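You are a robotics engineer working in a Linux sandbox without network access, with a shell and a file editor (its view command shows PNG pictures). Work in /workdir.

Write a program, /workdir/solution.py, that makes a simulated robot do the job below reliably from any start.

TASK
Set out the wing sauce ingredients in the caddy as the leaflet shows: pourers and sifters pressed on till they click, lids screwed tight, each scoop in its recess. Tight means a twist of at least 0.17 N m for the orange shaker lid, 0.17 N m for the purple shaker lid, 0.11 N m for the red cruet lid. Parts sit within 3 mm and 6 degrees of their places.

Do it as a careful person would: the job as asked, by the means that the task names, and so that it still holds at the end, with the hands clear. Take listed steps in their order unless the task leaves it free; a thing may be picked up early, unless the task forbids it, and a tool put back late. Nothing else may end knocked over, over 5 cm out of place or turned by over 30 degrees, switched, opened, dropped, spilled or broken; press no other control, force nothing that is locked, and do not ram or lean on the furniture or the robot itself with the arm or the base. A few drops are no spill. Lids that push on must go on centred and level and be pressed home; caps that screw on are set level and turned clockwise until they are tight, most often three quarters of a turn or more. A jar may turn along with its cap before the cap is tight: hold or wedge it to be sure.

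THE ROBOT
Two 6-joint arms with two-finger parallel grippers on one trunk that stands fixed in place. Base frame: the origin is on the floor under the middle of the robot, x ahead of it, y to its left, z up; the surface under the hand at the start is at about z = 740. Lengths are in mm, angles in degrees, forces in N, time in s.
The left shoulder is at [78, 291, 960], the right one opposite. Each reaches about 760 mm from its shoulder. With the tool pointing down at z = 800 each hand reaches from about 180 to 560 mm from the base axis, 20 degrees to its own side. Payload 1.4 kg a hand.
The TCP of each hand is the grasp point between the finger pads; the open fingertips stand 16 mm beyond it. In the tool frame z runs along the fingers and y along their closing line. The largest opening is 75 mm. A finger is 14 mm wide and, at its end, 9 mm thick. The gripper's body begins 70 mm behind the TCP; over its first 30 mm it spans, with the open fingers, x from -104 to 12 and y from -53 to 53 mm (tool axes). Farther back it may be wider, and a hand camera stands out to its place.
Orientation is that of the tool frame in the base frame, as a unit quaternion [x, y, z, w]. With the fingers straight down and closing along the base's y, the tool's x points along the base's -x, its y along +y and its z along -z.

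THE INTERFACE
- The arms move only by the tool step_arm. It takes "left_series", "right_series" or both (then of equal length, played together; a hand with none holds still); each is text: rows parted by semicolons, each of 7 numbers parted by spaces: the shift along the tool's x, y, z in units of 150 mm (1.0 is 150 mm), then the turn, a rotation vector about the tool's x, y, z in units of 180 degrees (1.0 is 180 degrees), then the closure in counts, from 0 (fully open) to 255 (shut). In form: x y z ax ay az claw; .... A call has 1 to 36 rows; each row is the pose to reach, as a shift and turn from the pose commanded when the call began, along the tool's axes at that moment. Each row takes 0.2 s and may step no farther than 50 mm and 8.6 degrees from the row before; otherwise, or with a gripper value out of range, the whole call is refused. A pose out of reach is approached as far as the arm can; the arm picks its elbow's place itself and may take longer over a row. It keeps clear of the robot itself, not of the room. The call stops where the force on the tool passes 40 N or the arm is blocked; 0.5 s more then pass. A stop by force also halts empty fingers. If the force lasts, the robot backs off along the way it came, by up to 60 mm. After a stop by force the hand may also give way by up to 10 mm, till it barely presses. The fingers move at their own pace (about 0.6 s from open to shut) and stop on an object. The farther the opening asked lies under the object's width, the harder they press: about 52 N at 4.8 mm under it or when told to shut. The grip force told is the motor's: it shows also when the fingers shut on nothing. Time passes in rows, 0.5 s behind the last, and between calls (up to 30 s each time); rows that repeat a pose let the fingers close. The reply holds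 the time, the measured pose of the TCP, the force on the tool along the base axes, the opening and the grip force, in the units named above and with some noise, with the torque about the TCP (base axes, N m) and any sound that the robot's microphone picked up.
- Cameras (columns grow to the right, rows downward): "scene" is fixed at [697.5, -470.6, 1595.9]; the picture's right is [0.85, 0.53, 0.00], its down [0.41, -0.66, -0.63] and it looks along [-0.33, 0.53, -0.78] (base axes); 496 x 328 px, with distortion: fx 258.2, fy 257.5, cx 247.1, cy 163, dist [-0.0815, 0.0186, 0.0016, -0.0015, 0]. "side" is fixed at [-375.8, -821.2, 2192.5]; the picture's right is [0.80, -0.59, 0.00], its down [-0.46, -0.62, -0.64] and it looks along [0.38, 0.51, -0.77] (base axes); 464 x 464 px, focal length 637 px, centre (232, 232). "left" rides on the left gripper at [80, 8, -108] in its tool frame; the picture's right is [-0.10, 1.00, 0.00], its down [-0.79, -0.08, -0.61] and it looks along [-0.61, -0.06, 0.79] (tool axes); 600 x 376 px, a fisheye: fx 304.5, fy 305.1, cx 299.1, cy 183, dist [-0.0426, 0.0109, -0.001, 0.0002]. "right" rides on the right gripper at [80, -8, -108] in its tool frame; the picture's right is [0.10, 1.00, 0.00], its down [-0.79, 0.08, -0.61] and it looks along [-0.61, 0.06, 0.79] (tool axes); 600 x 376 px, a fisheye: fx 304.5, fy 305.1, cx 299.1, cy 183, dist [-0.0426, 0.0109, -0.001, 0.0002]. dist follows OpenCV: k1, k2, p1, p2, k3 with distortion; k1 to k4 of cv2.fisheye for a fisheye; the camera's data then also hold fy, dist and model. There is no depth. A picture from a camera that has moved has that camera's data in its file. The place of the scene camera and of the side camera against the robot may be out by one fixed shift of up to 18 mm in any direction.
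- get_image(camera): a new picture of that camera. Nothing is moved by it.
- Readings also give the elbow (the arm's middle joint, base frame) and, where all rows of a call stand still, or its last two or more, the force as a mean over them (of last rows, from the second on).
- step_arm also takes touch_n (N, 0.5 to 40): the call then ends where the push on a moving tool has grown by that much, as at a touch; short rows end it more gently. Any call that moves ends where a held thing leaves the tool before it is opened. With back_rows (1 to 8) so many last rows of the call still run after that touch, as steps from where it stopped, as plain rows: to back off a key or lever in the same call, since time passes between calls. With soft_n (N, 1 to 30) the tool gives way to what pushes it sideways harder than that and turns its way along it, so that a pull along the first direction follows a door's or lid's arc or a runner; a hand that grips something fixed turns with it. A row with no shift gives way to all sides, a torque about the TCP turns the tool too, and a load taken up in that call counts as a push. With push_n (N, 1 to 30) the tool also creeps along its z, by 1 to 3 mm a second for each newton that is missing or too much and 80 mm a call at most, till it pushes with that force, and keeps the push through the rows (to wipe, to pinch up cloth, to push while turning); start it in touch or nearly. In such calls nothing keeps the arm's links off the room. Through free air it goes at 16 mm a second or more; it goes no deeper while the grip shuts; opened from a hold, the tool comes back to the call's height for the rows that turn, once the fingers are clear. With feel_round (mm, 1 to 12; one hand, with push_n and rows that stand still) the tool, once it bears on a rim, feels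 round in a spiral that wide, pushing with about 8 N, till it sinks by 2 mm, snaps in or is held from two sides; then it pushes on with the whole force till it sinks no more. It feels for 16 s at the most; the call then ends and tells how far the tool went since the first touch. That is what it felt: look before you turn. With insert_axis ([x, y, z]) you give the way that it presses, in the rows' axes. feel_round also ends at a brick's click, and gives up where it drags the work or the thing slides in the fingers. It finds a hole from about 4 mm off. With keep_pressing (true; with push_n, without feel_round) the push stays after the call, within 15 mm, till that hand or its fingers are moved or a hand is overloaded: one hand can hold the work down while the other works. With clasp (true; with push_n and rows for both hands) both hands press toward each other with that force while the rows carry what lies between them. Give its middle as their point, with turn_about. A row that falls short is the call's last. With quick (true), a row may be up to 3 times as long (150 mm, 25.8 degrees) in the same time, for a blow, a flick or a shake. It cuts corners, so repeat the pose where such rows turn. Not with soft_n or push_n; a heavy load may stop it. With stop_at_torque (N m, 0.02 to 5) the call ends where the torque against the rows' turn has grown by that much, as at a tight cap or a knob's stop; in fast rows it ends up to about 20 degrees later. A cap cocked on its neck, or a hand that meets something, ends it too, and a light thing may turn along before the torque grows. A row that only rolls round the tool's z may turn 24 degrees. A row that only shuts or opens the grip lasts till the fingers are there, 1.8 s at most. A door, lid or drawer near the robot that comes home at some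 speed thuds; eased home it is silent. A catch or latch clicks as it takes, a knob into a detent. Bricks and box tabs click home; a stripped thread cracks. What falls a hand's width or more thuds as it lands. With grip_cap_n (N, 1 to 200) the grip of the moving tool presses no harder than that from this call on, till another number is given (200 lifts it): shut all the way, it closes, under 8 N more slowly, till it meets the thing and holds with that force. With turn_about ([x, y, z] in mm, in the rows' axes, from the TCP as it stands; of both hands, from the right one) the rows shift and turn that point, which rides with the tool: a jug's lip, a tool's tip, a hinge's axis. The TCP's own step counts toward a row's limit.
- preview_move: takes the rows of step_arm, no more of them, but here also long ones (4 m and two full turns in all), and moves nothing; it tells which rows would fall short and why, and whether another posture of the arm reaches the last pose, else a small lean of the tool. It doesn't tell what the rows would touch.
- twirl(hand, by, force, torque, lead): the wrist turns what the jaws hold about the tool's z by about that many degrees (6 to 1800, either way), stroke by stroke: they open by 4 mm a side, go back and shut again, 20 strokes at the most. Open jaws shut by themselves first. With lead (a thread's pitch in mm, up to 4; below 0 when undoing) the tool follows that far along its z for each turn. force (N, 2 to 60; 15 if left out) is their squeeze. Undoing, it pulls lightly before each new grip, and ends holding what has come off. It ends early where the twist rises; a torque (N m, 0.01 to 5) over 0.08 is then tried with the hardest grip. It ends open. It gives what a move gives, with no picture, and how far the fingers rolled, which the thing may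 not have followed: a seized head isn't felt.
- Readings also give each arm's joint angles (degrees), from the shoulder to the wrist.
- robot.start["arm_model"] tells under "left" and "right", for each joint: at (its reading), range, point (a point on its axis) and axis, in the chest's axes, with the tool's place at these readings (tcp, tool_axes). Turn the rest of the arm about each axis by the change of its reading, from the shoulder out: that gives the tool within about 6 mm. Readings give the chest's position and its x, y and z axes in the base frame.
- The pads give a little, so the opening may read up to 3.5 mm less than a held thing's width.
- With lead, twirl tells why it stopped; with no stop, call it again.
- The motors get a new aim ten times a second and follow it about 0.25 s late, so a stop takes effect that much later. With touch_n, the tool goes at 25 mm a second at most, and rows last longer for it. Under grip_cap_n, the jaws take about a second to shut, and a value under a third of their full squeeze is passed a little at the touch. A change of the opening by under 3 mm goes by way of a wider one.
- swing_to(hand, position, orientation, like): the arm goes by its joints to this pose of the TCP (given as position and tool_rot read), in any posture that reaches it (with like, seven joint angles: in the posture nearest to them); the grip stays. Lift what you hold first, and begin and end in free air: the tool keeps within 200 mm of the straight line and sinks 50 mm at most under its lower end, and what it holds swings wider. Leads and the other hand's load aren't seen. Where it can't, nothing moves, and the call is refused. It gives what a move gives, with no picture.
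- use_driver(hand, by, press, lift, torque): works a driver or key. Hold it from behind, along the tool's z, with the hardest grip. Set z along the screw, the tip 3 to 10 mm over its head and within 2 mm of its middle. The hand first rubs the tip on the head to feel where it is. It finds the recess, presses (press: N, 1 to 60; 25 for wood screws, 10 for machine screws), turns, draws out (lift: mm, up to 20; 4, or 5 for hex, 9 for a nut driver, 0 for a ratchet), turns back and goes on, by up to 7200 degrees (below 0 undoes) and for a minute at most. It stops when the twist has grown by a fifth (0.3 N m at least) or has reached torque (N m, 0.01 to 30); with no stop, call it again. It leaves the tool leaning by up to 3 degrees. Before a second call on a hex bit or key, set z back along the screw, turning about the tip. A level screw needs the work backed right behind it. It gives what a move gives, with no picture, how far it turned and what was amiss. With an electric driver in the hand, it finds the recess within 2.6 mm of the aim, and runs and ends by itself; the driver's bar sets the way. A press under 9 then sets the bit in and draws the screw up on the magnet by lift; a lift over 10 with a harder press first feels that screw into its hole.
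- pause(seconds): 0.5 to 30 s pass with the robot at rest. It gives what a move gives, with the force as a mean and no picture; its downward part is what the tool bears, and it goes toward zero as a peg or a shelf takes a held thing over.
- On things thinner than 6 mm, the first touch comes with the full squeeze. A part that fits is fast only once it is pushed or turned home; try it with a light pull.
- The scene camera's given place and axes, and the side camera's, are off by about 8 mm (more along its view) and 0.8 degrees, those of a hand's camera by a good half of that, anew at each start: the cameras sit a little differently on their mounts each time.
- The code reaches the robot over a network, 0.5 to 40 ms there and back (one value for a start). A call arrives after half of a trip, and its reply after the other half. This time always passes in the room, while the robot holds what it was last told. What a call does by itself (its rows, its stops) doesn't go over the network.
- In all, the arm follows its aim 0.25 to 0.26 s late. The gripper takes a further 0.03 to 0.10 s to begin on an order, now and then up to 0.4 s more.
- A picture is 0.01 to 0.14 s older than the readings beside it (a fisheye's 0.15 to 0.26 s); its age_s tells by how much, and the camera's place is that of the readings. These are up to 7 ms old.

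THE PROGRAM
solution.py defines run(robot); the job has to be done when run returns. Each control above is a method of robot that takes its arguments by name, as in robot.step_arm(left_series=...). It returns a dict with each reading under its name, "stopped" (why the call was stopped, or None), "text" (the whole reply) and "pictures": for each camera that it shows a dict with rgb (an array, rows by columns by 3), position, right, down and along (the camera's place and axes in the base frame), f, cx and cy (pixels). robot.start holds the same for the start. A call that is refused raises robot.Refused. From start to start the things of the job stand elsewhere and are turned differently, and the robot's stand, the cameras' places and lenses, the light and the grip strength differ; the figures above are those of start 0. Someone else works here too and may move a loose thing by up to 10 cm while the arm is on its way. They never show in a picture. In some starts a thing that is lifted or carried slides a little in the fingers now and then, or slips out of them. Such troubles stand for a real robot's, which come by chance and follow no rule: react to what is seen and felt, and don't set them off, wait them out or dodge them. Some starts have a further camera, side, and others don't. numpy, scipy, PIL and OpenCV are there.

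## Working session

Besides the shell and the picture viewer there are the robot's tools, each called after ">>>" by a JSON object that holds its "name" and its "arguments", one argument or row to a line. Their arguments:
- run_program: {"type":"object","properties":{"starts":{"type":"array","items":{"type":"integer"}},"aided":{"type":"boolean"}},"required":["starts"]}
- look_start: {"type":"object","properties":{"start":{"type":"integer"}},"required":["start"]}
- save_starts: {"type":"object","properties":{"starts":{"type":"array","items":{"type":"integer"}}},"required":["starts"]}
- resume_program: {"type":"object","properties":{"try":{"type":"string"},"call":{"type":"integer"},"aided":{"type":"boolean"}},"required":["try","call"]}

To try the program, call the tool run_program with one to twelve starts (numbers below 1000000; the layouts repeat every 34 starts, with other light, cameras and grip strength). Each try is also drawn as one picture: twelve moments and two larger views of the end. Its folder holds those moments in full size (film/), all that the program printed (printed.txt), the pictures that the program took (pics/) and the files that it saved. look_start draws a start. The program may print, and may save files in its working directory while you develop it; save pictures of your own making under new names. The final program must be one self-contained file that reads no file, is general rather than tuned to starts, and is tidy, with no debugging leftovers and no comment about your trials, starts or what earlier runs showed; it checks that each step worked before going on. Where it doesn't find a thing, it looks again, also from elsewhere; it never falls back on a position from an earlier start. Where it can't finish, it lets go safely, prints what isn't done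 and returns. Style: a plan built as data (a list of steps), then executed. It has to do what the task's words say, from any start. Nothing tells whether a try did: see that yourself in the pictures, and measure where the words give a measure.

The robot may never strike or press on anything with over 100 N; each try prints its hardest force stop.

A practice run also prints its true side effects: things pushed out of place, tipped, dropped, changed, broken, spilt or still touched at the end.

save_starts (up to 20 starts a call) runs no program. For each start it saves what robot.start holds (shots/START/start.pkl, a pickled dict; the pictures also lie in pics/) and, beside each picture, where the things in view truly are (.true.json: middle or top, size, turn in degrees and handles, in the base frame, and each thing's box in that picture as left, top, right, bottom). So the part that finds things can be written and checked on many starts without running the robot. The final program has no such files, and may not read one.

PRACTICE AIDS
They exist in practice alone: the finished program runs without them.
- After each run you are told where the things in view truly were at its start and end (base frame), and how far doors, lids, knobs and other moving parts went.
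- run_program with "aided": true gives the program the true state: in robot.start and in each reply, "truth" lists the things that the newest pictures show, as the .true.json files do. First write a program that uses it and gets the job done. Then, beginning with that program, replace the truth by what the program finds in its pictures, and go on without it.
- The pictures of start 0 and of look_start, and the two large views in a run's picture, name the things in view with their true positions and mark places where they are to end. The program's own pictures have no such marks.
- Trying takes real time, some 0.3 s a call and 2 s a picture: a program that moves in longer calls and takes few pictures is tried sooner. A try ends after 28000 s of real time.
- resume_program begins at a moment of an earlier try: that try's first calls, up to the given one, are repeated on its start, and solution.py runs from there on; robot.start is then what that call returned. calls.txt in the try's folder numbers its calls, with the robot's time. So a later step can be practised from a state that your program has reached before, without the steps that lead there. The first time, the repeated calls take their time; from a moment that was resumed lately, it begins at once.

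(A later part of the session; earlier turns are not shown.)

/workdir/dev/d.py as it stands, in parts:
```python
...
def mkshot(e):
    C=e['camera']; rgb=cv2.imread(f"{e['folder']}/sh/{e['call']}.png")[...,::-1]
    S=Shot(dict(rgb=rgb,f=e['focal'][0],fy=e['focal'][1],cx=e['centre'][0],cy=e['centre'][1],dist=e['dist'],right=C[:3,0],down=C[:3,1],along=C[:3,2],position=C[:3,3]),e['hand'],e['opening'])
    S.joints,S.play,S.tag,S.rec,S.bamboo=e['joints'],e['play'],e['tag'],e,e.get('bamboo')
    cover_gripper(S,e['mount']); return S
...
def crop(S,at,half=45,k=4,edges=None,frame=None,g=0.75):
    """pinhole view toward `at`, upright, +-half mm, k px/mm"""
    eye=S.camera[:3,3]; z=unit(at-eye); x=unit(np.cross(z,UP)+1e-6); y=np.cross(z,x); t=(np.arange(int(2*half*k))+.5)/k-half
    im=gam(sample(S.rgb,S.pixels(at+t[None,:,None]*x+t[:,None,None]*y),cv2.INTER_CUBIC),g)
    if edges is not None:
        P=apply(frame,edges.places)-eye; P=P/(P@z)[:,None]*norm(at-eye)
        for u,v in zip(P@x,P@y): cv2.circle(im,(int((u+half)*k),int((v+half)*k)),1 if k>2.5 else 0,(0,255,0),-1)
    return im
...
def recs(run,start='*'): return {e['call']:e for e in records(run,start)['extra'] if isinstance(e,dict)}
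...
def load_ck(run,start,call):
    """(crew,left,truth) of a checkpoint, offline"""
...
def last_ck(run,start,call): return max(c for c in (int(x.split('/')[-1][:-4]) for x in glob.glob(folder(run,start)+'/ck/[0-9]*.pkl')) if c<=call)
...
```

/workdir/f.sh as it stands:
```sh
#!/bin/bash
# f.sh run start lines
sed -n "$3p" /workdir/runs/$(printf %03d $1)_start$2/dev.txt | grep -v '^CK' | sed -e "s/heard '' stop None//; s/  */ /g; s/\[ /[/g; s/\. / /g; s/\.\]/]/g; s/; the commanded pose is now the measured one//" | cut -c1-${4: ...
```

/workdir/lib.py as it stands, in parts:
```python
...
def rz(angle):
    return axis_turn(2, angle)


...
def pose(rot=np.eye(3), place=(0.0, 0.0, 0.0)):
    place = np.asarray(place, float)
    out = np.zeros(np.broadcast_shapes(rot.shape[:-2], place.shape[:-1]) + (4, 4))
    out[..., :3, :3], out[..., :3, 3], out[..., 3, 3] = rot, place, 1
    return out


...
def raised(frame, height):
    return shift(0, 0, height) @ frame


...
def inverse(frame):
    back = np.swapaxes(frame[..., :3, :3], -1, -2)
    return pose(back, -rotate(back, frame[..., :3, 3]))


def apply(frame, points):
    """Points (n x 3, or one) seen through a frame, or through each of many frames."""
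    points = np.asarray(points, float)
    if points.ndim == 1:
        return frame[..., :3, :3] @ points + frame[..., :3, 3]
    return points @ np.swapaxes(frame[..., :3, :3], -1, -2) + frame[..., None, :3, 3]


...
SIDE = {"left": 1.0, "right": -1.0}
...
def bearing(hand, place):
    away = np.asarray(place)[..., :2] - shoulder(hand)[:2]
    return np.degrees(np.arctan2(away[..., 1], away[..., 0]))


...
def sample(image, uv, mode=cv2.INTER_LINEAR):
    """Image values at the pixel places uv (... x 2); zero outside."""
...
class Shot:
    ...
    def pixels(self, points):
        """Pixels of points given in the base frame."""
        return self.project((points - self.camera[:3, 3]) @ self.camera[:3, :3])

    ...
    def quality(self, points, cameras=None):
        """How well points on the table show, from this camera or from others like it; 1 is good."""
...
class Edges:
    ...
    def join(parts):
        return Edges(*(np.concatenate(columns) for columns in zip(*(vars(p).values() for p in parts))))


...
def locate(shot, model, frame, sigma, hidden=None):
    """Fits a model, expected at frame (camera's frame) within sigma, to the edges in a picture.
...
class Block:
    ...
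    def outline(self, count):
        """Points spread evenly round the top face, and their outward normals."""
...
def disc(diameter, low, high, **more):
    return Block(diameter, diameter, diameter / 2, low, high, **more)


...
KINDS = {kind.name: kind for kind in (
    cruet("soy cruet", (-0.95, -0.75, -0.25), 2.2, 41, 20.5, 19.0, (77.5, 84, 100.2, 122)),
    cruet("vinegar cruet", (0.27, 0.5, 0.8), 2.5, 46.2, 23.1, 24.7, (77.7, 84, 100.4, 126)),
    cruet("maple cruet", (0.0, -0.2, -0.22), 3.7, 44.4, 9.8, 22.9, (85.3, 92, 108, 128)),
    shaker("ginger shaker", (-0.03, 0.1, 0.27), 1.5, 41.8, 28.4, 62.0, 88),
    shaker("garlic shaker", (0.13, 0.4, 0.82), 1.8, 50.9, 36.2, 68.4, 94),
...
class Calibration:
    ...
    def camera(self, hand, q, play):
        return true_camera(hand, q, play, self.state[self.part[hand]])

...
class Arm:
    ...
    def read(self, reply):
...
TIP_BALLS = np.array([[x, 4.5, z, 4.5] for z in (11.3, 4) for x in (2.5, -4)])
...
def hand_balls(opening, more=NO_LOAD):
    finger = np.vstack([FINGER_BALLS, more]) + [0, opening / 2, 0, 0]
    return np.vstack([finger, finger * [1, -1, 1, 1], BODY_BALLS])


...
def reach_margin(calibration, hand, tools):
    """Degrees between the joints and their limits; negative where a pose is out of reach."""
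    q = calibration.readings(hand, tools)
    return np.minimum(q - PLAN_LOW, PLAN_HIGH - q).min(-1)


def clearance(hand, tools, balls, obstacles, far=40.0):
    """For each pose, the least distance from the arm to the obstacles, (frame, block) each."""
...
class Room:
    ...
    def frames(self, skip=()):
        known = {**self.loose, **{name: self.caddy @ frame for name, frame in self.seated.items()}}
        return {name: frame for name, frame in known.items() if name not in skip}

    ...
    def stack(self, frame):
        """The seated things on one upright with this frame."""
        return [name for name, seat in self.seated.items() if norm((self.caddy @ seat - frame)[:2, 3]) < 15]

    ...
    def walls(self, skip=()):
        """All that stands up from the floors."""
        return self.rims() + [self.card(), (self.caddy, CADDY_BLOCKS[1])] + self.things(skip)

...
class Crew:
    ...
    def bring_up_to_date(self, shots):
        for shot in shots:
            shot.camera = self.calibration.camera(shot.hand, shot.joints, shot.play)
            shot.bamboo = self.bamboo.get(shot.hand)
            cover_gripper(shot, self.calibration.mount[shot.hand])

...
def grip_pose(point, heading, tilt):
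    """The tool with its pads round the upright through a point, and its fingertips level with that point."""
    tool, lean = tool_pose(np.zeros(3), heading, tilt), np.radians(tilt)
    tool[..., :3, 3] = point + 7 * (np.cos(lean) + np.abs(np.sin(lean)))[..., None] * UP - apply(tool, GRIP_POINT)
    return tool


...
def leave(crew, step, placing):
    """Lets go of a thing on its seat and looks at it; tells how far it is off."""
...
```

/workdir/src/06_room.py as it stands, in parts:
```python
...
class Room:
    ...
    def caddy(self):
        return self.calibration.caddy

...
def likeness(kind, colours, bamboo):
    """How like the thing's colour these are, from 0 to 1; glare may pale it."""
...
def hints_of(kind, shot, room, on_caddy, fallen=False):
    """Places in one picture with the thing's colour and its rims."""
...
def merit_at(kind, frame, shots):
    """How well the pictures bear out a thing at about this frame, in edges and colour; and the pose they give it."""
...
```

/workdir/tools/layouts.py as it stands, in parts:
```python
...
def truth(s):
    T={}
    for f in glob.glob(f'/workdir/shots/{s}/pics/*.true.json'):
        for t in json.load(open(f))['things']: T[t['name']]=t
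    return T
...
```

```bash
cd /workdir && sed -n 1,6p src/06_room.py; sed -n '/^def examine/,/^def merit_at/p' src/06_room.py | head -60; ./py <<'E'
R=recs(37,79); crew,left,truth=load_ck(37,79,86); room=crew.room
c=truth['bamboo caddy']; T=room.caddy@inverse(pose(rz(c['yaw']),[*c['centre'][:2],740]))
at=apply(T,[173,-63,750]); print(at, room.loose['beige pourer'][:3,3])
ims=[]
for k,e in R.items():
    S=mkshot(e); q=S.quality(at[None]-[0,0,10])[0]; uv=S.pixels(at[None])[0]
    if (k<86 or 321<k<420) and 0<uv[0]<600 and 0<uv[1]<376 and S.camera[0,3]>120:
        im=crop(S,at,40,2); cv2.putText(im,f"{k} q{q:.2f} x{S.camera[0,3]:.0f}",(2,12),0,.42,(255,255,0),1); ims.append(im)
print(len(ims)); ims=ims[:18]; ims+=[ims[0]*0]*(-len(ims)%6)
cv2.imwrite('/workdir/tmp/a.png',np.vstack([np.hstack(ims[i:i+6]) for i in range(0,len(ims),6)])[...,::-1])
E
```

```text
# ---------------------------------------------------------------------------- the room

TABLE_LOW, TABLE_HIGH = np.array([150.0, -540.0]), np.array([810.0, 780.0])
TALLEST = 135.0


def examine(model, points, frame, sigma, shots, judge=lambda shot, frame: 1.0):
    """How well the pictures that show a place best bear out a model there, and the pose they give it."""
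    views = sorted(((shot.quality(apply(frame, points)).mean(), k) for k, shot in enumerate(shots)), reverse=True)
    results = []
    for quality, index in views[:4]:
        shot = shots[index]
        if len(results) == 2 and max(results[0][0], results[1][0]) < 0.3:
            break
        if quality > max(0.15, 0.4 * views[0][0]):
            fit = locate(shot, model, inverse(shot.camera) @ frame, sigma)
            found = shot.camera @ fit.frame
            results.append((fit.support * min(1, 2 * fit.seen) * judge(shot, found), quality, found))
    if not results:
        return 0.0, frame
    merits, qualities, frames = (np.array(column) for column in zip(*results))
    weights = qualities * (merits + 0.01) ** 3
    return (0.6 * merits.max() + 0.4 * merits @ qualities / (qualities.sum() + 0.1),
            frame @ from_twist(weights @ twist(inverse(frame) @ frames) / weights.sum()))


def find_furniture(room, shots):
    """Finds the two trays and the leaflet."""
    for model, height, yaws, count in ((tray_edges, 12, np.arange(0, 180, 4), 2), (leaflet_edges, 0, np.arange(-20, 21, 2), 1)):
        edges, grid = model(1000 * UP), Grid(TABLE_LOW - 60, TABLE_HIGH + 60, 4.0)
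        off_caddy = CADDY_BLOCKS[0].distance(apply(inverse(room.caddy), np.dstack([grid.xy, np.full(grid.shape, TABLE_Z)]))) > 20
        off_caddy &= (count == 2) | (grid.xy[..., 0] > room.caddy[0, 3] + 100)
        hints = [hint for shot in shots
                 for hint in sweep(shot, edges[edges.places[:, 2] == height], grid, TABLE_Z, yaws, 1.2, 3, off_caddy)]
        sigma = np.array([7, 7 if count == 2 else 25, 3, 0.4, 0.4, 2])
        results = [examine(model, edges.places[edges.places[:, 2] < 100], frame, sigma, shots)
                   for frame in distinct(hints, 30, 8)]
        found = []
        for merit, frame in sorted(results, key=lambda result: -result[0]):
            if merit > 0.55 and len(found) < count and all(norm(frame[:2, 3] - other[:2, 3]) > 200 for other in found):
                found.append(on_table(frame))
        if count == 2:
            room.trays = found
        elif found:
            room.leaflet = found[0]


def hints_of(kind, shot, room, on_caddy, fallen=False):
    """Places in one picture with the thing's colour and its rims."""
    grid, body = window(shot, 1.6, 0.3), kind.drawn[0][0]
    if grid is None:
        return []
    height = kind.righting.width / 2 if fallen else body.high
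    colours = cv2.GaussianBlur(grid.view(shot, TABLE_Z + 3 + height)[0], (0, 0), body.width / 14)[::2, ::2]
    cells = np.dstack([grid.xy[::2, ::2], np.full(colours.shape[:2], TABLE_Z)])
    quality = shot.quality(cells.reshape(-1, 3) + [0, 0, kind.top / 2]).reshape(cells.shape[:2])
    favour = likeness(kind, colours, shot.bamboo) * room.may_hold(cells, on_caddy) * np.minimum(quality / 0.4, 1)
    favour = cv2.resize(favour, grid.shape[::-1])
    if fallen:
        hints = sweep(shot, kind.lying_outline(), grid, TABLE_Z + 3, np.arange(0, 360, 10), 1.0, 3, favour)
        return [(score, frame @ kind.lying) for score, frame in hints]
    yaws = np.arange(0, 90, 15) if kind.period == 90 else [0]
    return sweep(shot, kind.rims(len(yaws) == 1), grid, TABLE_Z + 3, yaws, 0.6, 3, favour)


def merit_at(kind, frame, shots):
[177.33 -61.04 750.  ] [384.21 641.53 740.  ]
11
```

View /workdir/tmp/a.png

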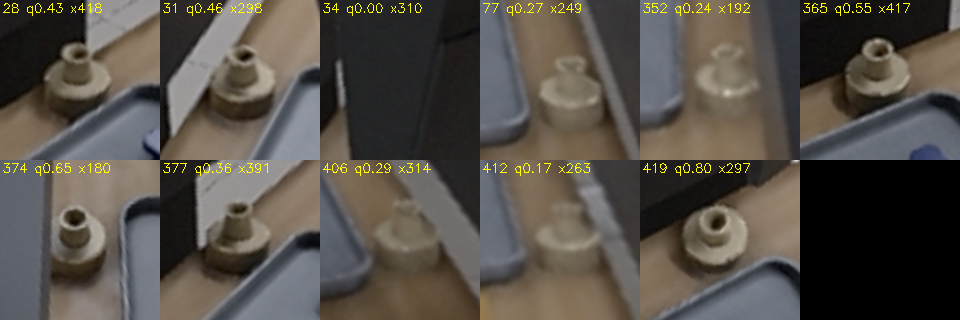

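```bash
cd /workdir && sed -n '/^def likeness/,/^def examine/p' src/06_room.py; grep -n -A14 "^def window" src/*.py | cut -d- -f3-; ./py <<'E'
R=recs(37,79); crew,left,truth=load_ck(37,79,86); room=crew.room; K=KINDS['beige pourer']
at=np.array([177,-61,740.]); F=pose(place=at)
def get(ks):
    S=[mkshot(R[k]) for k in ks]; crew.bring_up_to_date(S); return S
for k in (28,31,365,374,377,419):
    S=get([k])[0]; H=hints_of(K,S,room,False)
    fit=locate(S,K.edges,inverse(S.camera)@F,np.array([5,5,3,.4,.4,.01])); found=S.camera@fit.frame
    col=np.median(sample(S.rgb,S.pixels(apply(found,disc(.65*31.5,0,13.8).outline(16)[0]))),0)
    print(k,[(round(float(s),2),f[:2,3].round()) for s,f in H],'sup %.2f seen %.2f'%(fit.support,fit.seen),found[:3,3].round(1),'col',np.log(col/S.bamboo).round(2),'like %.2f'%likeness(K,col,S.bamboo))
print(merit_at(K,F,get([k for k in R if k<87]))[0], merit_at(K,room.loose['beige pourer'],get([k for k in R if k<87]))[0])
c2,_,_=load_ck(37,79,last_ck(37,79,1150)); print(c2.room.loose, c2.room.missed); why(c2.room,'beige pourer')
E
```

```text
def likeness(kind, colours, bamboo):
    """How like the thing's colour these are, from 0 to 1; glare may pale it."""
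    best = 0
    for glare in (0.0, 0.15, 0.4):
        miss = np.log(np.maximum((colours + 8) / (bamboo + 8), 0.01) / (np.exp(kind.colour) + glare * np.array([1, 1.3, 2])))
        light = miss.mean(-1, keepdims=True)
        best = np.maximum(best, (1 - 0.6 * glare) / (1 + ((miss - light) ** 2).sum(-1) / 0.12 + light[..., 0] ** 2 / 0.7))
    return best


def window(shot, pitch, least):
    """A raster over the part of the table that a picture shows well."""
    points = table_points(30)
    shown = points[shot.quality(points) > least, :2]
    return Grid(shown.min(0) - 30, shown.max(0) + 30, pitch) if len(shown) else None


def distinct(hints, apart, count):
    """The best supported places among (score, frame) hints from several pictures."""
    chosen, places = [], np.array([frame[:2, 3] for _, frame in hints]).reshape(-1, 2)
    scores = np.array([score for score, _ in hints])
    backing = [score + 0.3 * np.sort(scores[norm(places - place) < apart])[-4:].sum() for score, place in zip(scores, places)]
    for index in np.argsort(backing)[::-1]:
        if all(norm(places[index] - frame[:2, 3]) > apart for frame in chosen) and len(chosen) < count:
            chosen.append(hints[index][1])
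    return chosen


def examine(model, points, frame, sigma, shots, judge=lambda shot, frame: 1.0):
src/06_room.py:144:def window(shot, pitch, least):
    """A raster over the part of the table that a picture shows well."""
    points = table_points(30)
    shown = points[shot.quality(points) > least, :2]
    return Grid(shown.min(0) - 30, shown.max(0) + 30, pitch) if len(shown) else None


def distinct(hints, apart, count):
    """The best supported places among (score, frame) hints from several pictures."""
    chosen, places = [], np.array([frame[:2, 3] for _, frame in hints]).reshape(-1, 2)
    scores = np.array([score for score, _ in hints])
    backing = [score + 0.3 * np.sort(scores[norm(places - place) < apart])[-4:].sum() for score, place in zip(scores, places)]
    for index in np.argsort(backing)[::-1]:
        if all(norm(places[index] - frame[:2, 3]) > apart for frame in chosen) and len(chosen) < count:
            chosen.append(hints[index][1])
28 [(0.29, array([437., -75.])), (0.23, array([ 407., -153.])), (0.2, array([180., -65.]))] sup 0.75 seen 1.00 [177.7 -62.6 741.2] col [-0.62 -0.52 -0.4 ] like 0.60
31 [(0.27, array([433., -81.])), (0.19, array([ 473., -299.])), (0.18, array([ 500., -326.]))] sup 0.74 seen 1.00 [178.  -61.1 739.2] col [-0.62 -0.53 -0.37] like 0.62
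365 [(0.27, array([425., -67.])), (0.22, array([356., -27.])), (0.21, array([189., -70.]))] sup 0.71 seen 1.00 [177.3 -62.1 742. ] col [-0.47 -0.36 -0.18] like 0.74
374 [(0.26, array([ 180., -112.])), (0.23, array([ 268., -192.])), (0.2, array([175., -75.]))] sup 0.60 seen 1.00 [175.2 -61.5 740.4] col [-0.48 -0.32 -0.01] like 0.79
377 [(0.26, array([223., -69.])), (0.2, array([ 445., -301.])), (0.17, array([505., -67.]))] sup 0.73 seen 1.00 [177.3 -60.8 739.7] col [-0.77 -0.66 -0.51] like 0.54
419 [(0.41, array([ 164., -142.])), (0.33, array([177., -65.])), (0.27, array([343., -23.]))] sup 0.71 seen 1.00 [176.6 -64.2 741.8] col [-0.32 -0.21 -0.03] like 0.85
0.5993611120970778 0.4571473358953208
{'beige pourer': array([[  0.07,   0.07,   1.  , 342.13],
       [  1.  ,  -0.  ,  -0.07, 326.71],
       [  0.  ,   1.  ,  -0.07, 773.75],
       [  0.  ,   0.  ,   0.  ,   1.  ]]), 'tablespoon scoop': array([[   0.78,   -0.62,   -0.  ,  268.78],
       [   0.62,    0.78,    0.  , -180.74],
       [   0.  ,   -0.  ,    1.  ,  744.  ],
       [   0.  ,    0.  ,    0.  ,    1.  ]])} [('beige pourer', array([384.21, 641.53, 740.  ]))]
-20.6 left [357. 323. 780. -10. -31.] [0.  0.  1.5] reach 1.0 gap -19.6 floor -7.7 body 40.0 [(-19.6, 'soy cruet', [-50.0, -25.0, -20.0, 4.0])]
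-21.1 left [357. 328. 780.  -8. -31.] [0.  0.  1.5] reach -4.1 gap -20.1 floor 6.5 body 40.0 [(-20.1, 'soy cruet', [-24.0, -34.0, -55.0, 12.0])]
-21.2 left [357. 322. 780. -10. -34.] [0.  0.  1.5] reach -1.1 gap -20.2 floor -11.0 body 40.0 [(-20.2, 'step', [-50.0, -36.0, -20.0, 4.0])]
-21.7 left [357. 324. 781.  -9. -30.] [0.  0.  1.5] reach 1.6 gap -20.7 floor -2.9 body 40.0 [(-20.7, 'soy cruet', [-50.0, -25.0, -20.0, 4.0])]
-22.2 left [358. 323. 780. -10. -36.] [0.  0.  1.5] reach -5.4 gap -21.2 floor -10.2 body 40.0 [(-21.2, 'step', [-50.0, -36.0, -20.0, 4.0])]
-23.2 left [358. 324. 780.  -9. -35.] [0.  0.  1.5] reach -4.7 gap -22.2 floor -5.5 body 40.0 [(-22.2, 'soy cruet', [-2.0, -13.0, -79.0, 15.0])]
```

```bash
cd /workdir && for f in runs/03[2347]_start*/dev.txt; do echo -n "${f:5:12} "; grep -m1 " survey \[" $f | python3 -c "
import sys,re
l=sys.stdin.read(); print(l.split()[0] if l else '', [m for m in re.findall(r'(\w+):(MISSING|\d+)',l) if m[1]=='MISSING' or int(m[1])>11],end='; ')"; done; echo; sed -n '/^def sweep/,/^$/p' src/01_vision.py | head -60; sed -n '/^def sweep/,$p' src/01_vision.py | sed -n 2,45p | tail -n +4 | head -40
```

```text
032_start35/ 71 []; 032_start36/ 62 []; 032_start37/ 68 []; 032_start41/ 68 []; 032_start43/ 69 []; 032_start45/ 118 [('beige', '709')]; 032_start53/ 71 []; 032_start60/ 71 []; 033_start35/ 71 []; 033_start43/ 68 []; 034_start38/ 71 []; 034_start39/ 71 []; 034_start40/ 71 []; 034_start42/ 69 []; 034_start44/ 71 []; 034_start46/ 68 []; 034_start47/ 68 []; 034_start48/ 86 []; 034_start49/ 74 []; 034_start50/ 68 []; 037_start51/ 68 []; 037_start52/ 71 [('soy', '12')]; 037_start54/ 68 []; 037_start55/ 65 []; 037_start56/ 68 []; 037_start57/ 69 []; 037_start62/ 99 []; 037_start63/ 69 [('soy', '12')]; 037_start66/ 65 []; 037_start67/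 65 []; 037_start78/ 75 []; 037_start79/ 86 [('beige', '732')]; 
def sweep(shot, edges, grid, height, yaws, blur, count, favour=1.0):
    """The likeliest (score, frame) for a model of level edges that stands on a plane."""
    levels = np.unique(edges.places[:, 2])
    spectra = [fft2(edge_field(*grid.view(shot, height + level), blur)) for level in levels]
    scores = []
    for yaw in yaws:
        cells = np.round(edges.places @ rz(yaw).T / grid.pitch).astype(int)[:, :2] % grid.shape
        inward = edges.inward @ rz(yaw).T
        phase, total = edges.weight * (inward[:, 0] + 1j * inward[:, 1]) ** 2, 0
        for level, spectrum in zip(levels, spectra):
            pattern, chosen = np.zeros(grid.shape, np.complex64), edges.places[:, 2] == level
            np.add.at(pattern, tuple(cells[chosen].T), phase[chosen])
            total = total + spectrum * fft2(pattern).conj()
        scores.append(ifft2(total).real / edges.weight.sum())
    score, turned = np.max(scores, 0) * favour, np.argmax(scores, 0)
    return [(score[cell], pose(rz(yaws[turned[cell]]), np.r_[grid.xy[cell], height]))
            for cell in grid.peaks(score, 12, count)]
    scores = []
    for yaw in yaws:
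        cells = np.round(edges.places @ rz(yaw).T / grid.pitch).astype(int)[:, :2] % grid.shape
        inward = edges.inward @ rz(yaw).T
        phase, total = edges.weight * (inward[:, 0] + 1j * inward[:, 1]) ** 2, 0
        for level, spectrum in zip(levels, spectra):
            pattern, chosen = np.zeros(grid.shape, np.complex64), edges.places[:, 2] == level
            np.add.at(pattern, tuple(cells[chosen].T), phase[chosen])
            total = total + spectrum * fft2(pattern).conj()
        scores.append(ifft2(total).real / edges.weight.sum())
    score, turned = np.max(scores, 0) * favour, np.argmax(scores, 0)
    return [(score[cell], pose(rz(yaws[turned[cell]]), np.r_[grid.xy[cell], height]))
            for cell in grid.peaks(score, 12, count)]
```

```bash
cd /workdir
./f.sh 37 67 148,166 170 | grep -v caddy;  ./f.sh 37 67 167,203 170 | awk '/tap/{printf "(%s %s|%s %s) ", $4,$5,$13,$14}' | tr -d '[' | cut -c1-900; echo; ./f.sh 37 67 205,228 150 | grep -v "caddy\|see"; ./py <<'E'
crew,left,truth=load_ck(37,66,last_ck(37,66,1000)); room=crew.room; n='orange shaker lid'; F=room.frames()[n]; K=KINDS[n]; point=apply(F,K.grips[0].point); print(point)
for hand in SIDE:
    hs=bearing(hand,point)+np.arange(-100,101,10); print(hand, hs.round())
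    for t in (37,41,45,48,52,57,62,67):
        T=grip_pose(point,hs,np.full(len(hs),t)); reach=reach_margin(room.calibration,hand,np.array([T,raised(T,50)])).min(0)
        g=clearance(hand,T,hand_balls(53.3,TIP_BALLS-[0,5.5,0,0]),room.walls(room.stack(F)),25.)
        if reach.max()>-8: print(t,' '.join('   .   ' if r<-8 else '%3.0f/%-3.0f'%(r,x) for r,x in zip(reach,g)))
E
```

```text
301 see yellow NO sup 0.00 seen 0.00 ch [0 0 0 0 0 0] lean 0.0 err [0.5 0.8 0.4]
301 see hts NO sup 0.00 seen 0.00 ch [0 0 0 0 0 0] lean 0.1 err [-2.7 1.4 0.4]
305 see beige ok sup 0.64 seen 0.77 ch [-0.2 -0.1 -0.2 0.1 0 -0 ] lean 0.1 err [0.2 2 0.7]
309 closed off [-0 -0 -2.2] opening 29.9 / 31.5 F [-0.2 0.2 0.4]
311 see beige ok sup 0.59 seen 0.56 ch [-0.3 0.2 1 -0.2 -0.1 0 ] lean 0.1 err [0.2 1.6 0.7]
312 taken stance [416 -29 790 52 41] open 29.9 in hand [5.8 0.4 16 ] F [-0.3 -0.1 -0.8] true [33.1 206.1 33.5] yaw 28 tilt 0
315 see beige ok sup 0.72 seen 0.76 ch [0.1 -0.4 -0.8 0 -0 0 ] lean 0.2 err [0.7 -1 0.3]
315 see vinegar ok sup 0.75 seen 0.68 ch [-0.1 0.1 0 -0 -0 -0 ] lean 0.0 err [0.4 -1.2 0 ]
318 see beige ok sup 0.73 seen 0.76 ch [-0 -0 -0.1 0 -0 0 ] lean 0.4 err [1.1 -0.7 0.5]
318 see vinegar ok sup 0.75 seen 0.75 ch [0.1 -0.1 0 0 -0 0 ] lean 0.0 err [0.4 -1 0 ]
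318 approach off [0.8 -1.1 17.5 -0.4 -0.2 -0.1] push 0.2 heard 'snap' stop None [-19 41] true [-64.2 75.7 142.5] yaw -43 tilt 0
324 descend off [-0.6 2.8 10 0.7 0.2 -0.1] push 1.2 true [-66.4 72.1 135.5] yaw -43 tilt 1
324 STIR (4.5, 0, 1.0)
326 tap off [-1.3 1.2 10.8 0.6 0.1 -0.3] push -0.4 true [-64 70.6 136.5] yaw -43 tilt 1
327 tap off [-0.8 0.9 10.9 0.6 0.1 0 ] push -0.2 true [-62.5 73 136.5] yaw -42 tilt 1
328 tap off [-1.5 1.5 13.2 0.5 0.3 0 ] push 0.3 true [-66.2 71.1 138.5] yaw -42 tilt 1
329 tap off [-1.5 3 11.4 0.8 0.4 -0.2] push 0.4 true [-63.7 69.6 136.5] yaw -43 tilt 1

(-1.5 1.9|-64.7 73.5) (-1.7 1.5|-65.9 70.1) (-0.9 2.3|-62.3 72.1) (-1.3 1|true -65.7) (-1 2.3|true -64.7) (-1.2 1.2|-67.1 70.9) (-1.2 0.5|true -61.1) (-0.8 1|-65.2 75.5) (-1.8 1.4|-65.4 68.2) (-0.3 2.8|-62.5 73) (-1.8 3|true -69.6) (-1.2 1.3|true -62.5) (-1.6 0.9|true -63.3) (-0.6 0.8|true -67.1) (-1.5 1|-66.2 75.2) (-0.8 0.7|-64.5 68.4) (-0.3 1.5|true -62) (-1.7 1.4|-68.3 71.6) (-1.4 1.4|true -60.6) (-1.4 1.6|-65.4 76.4) (-1.1 1.7|true -67.4) (-1 0.5|true -59.6) (-1.6 1.3|-69.1 74.5) (-1.1 2.4|true -63.3) (-2.2 1.2|-67.9 69.7) (-1.2 0.7|true -58.9) (-1.3 1.3|-66.4 76.2) (-0.9 1.1|true -65.2) (-0.1 1.1|true -58.9) (-1.5 0.9|true -69.6) (-1.6 2.9|-60.8 66.3) (-1.8 1.4|-63.5 76.9) (-0.8 1.5|-59.1 71.8) 

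373 approach off [-0.9 0.5 10.7 -0.1 -0.1 -0.2] push 0.2 [52 41] true [32.1 205.9 10.5] yaw 30 tilt 0
376 descend off [3.1 1.7 -0 0.4 -0.7 0.1] push 0.3 true [28.7 203 0.5] yaw 30 tilt 1
378 let_go off [-0.9 0.3 0.1 0.2 0.5 0.2] push 1.0 true [29.5 204.2 -0.5] yaw 30 tilt 0
379 take beige right
389 closed off [-0.4 0.3 -0.8] opening 29.9 / 31.5 F [0 0.1 0.5]
392 taken stance [417 -27 792 53 41] open 29.9 in hand [8 0.4 17.7] F [-0.4 -0.3 -0.6] true [31.2 205.7 32.5] yaw 30 tilt 0
398 approach off [-1.1 -1.3 18.5 -0.7 0.3 -0.1] push 0.2 [16 40] true [-62.8 74 143.5] yaw -5 tilt 0

[610.6  155.23 833.  ]
left [-115. -105.  -95.  -85.  -75.  -65.  -55.  -45.  -35.  -25.  -15.   -5.    5.   15.   25.   35.   45.   55.   65.   75.   85.]
37    .       .       .       .       .      4/5    19/3    27/-5   32/-9   35/-6   35/-6   34/-1   31/1    25/0    16/-1   -2/0      .       .       .       .       .   
41    .       .       .       .       .     16/1    28/0    36/-9   40/-11  43/-8   44/-7   43/-1   40/0    34/-0   26/-1   12/-1     .       .       .       .       .   
45    .       .       .       .      2/-3   24/-3   35/-3   43/-12  48/-12  50/-10  51/-6   50/-1   47/0    42/-0   34/-2   21/-1   -7/1      .       .       .       .   
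48    .       .       .       .     10/-6   29/-6   40/-4   48/-15  53/-12  55/-12  56/-5   55/-1   52/1    47/-0   39/-2   27/-2    4/1      .       .       .       .   
52    .       .       .       .     17/-11  35/-9   43/-6   51/-17  59/-12  61/-10  62/-3   61/-1   58/1    49/-0   42/-3   33/-2   13/0      .       .       .       .   
57    .       .       .       .     25/-10  32/-6   40/-10  48/-13  58/-15  58/-9   57/-5   58/-1   56/2    47/-1   38/-3   31/-3   21/-1     .       .       .       .   
62    .       .       .       .     22/-9   28/-8   36/-15  46/-15  56/-18  53/-8   52/-6   53/-1   55/3    44/-3   35/-4   26/-4   20/-4     .       .       .       .   
67    .       .       .     -3/-13  17/-12  24/-8   33/-17  44/-17  50/-14  46/-12  45/-3   47/-0   50/3    42/-3   31/-6   23/-6   16/-6     .       .       .       .   
right [-60. -50. -40. -30. -20. -10.  -0.  10.  20.  30.  40.  50.  60.  70.  80.  90. 100. 110. 120. 130. 140.]
62    .       .       .       .       .       .       .       .       .      8/-4   11/-4    8/-4   -6/-3     .       .       .       .       .       .       .       .   
67    .       .       .       .       .       .       .       .     14/-6   22/-6   24/-6   22/-6   15/-5   -4/-0     .       .       .       .       .       .       .   
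```

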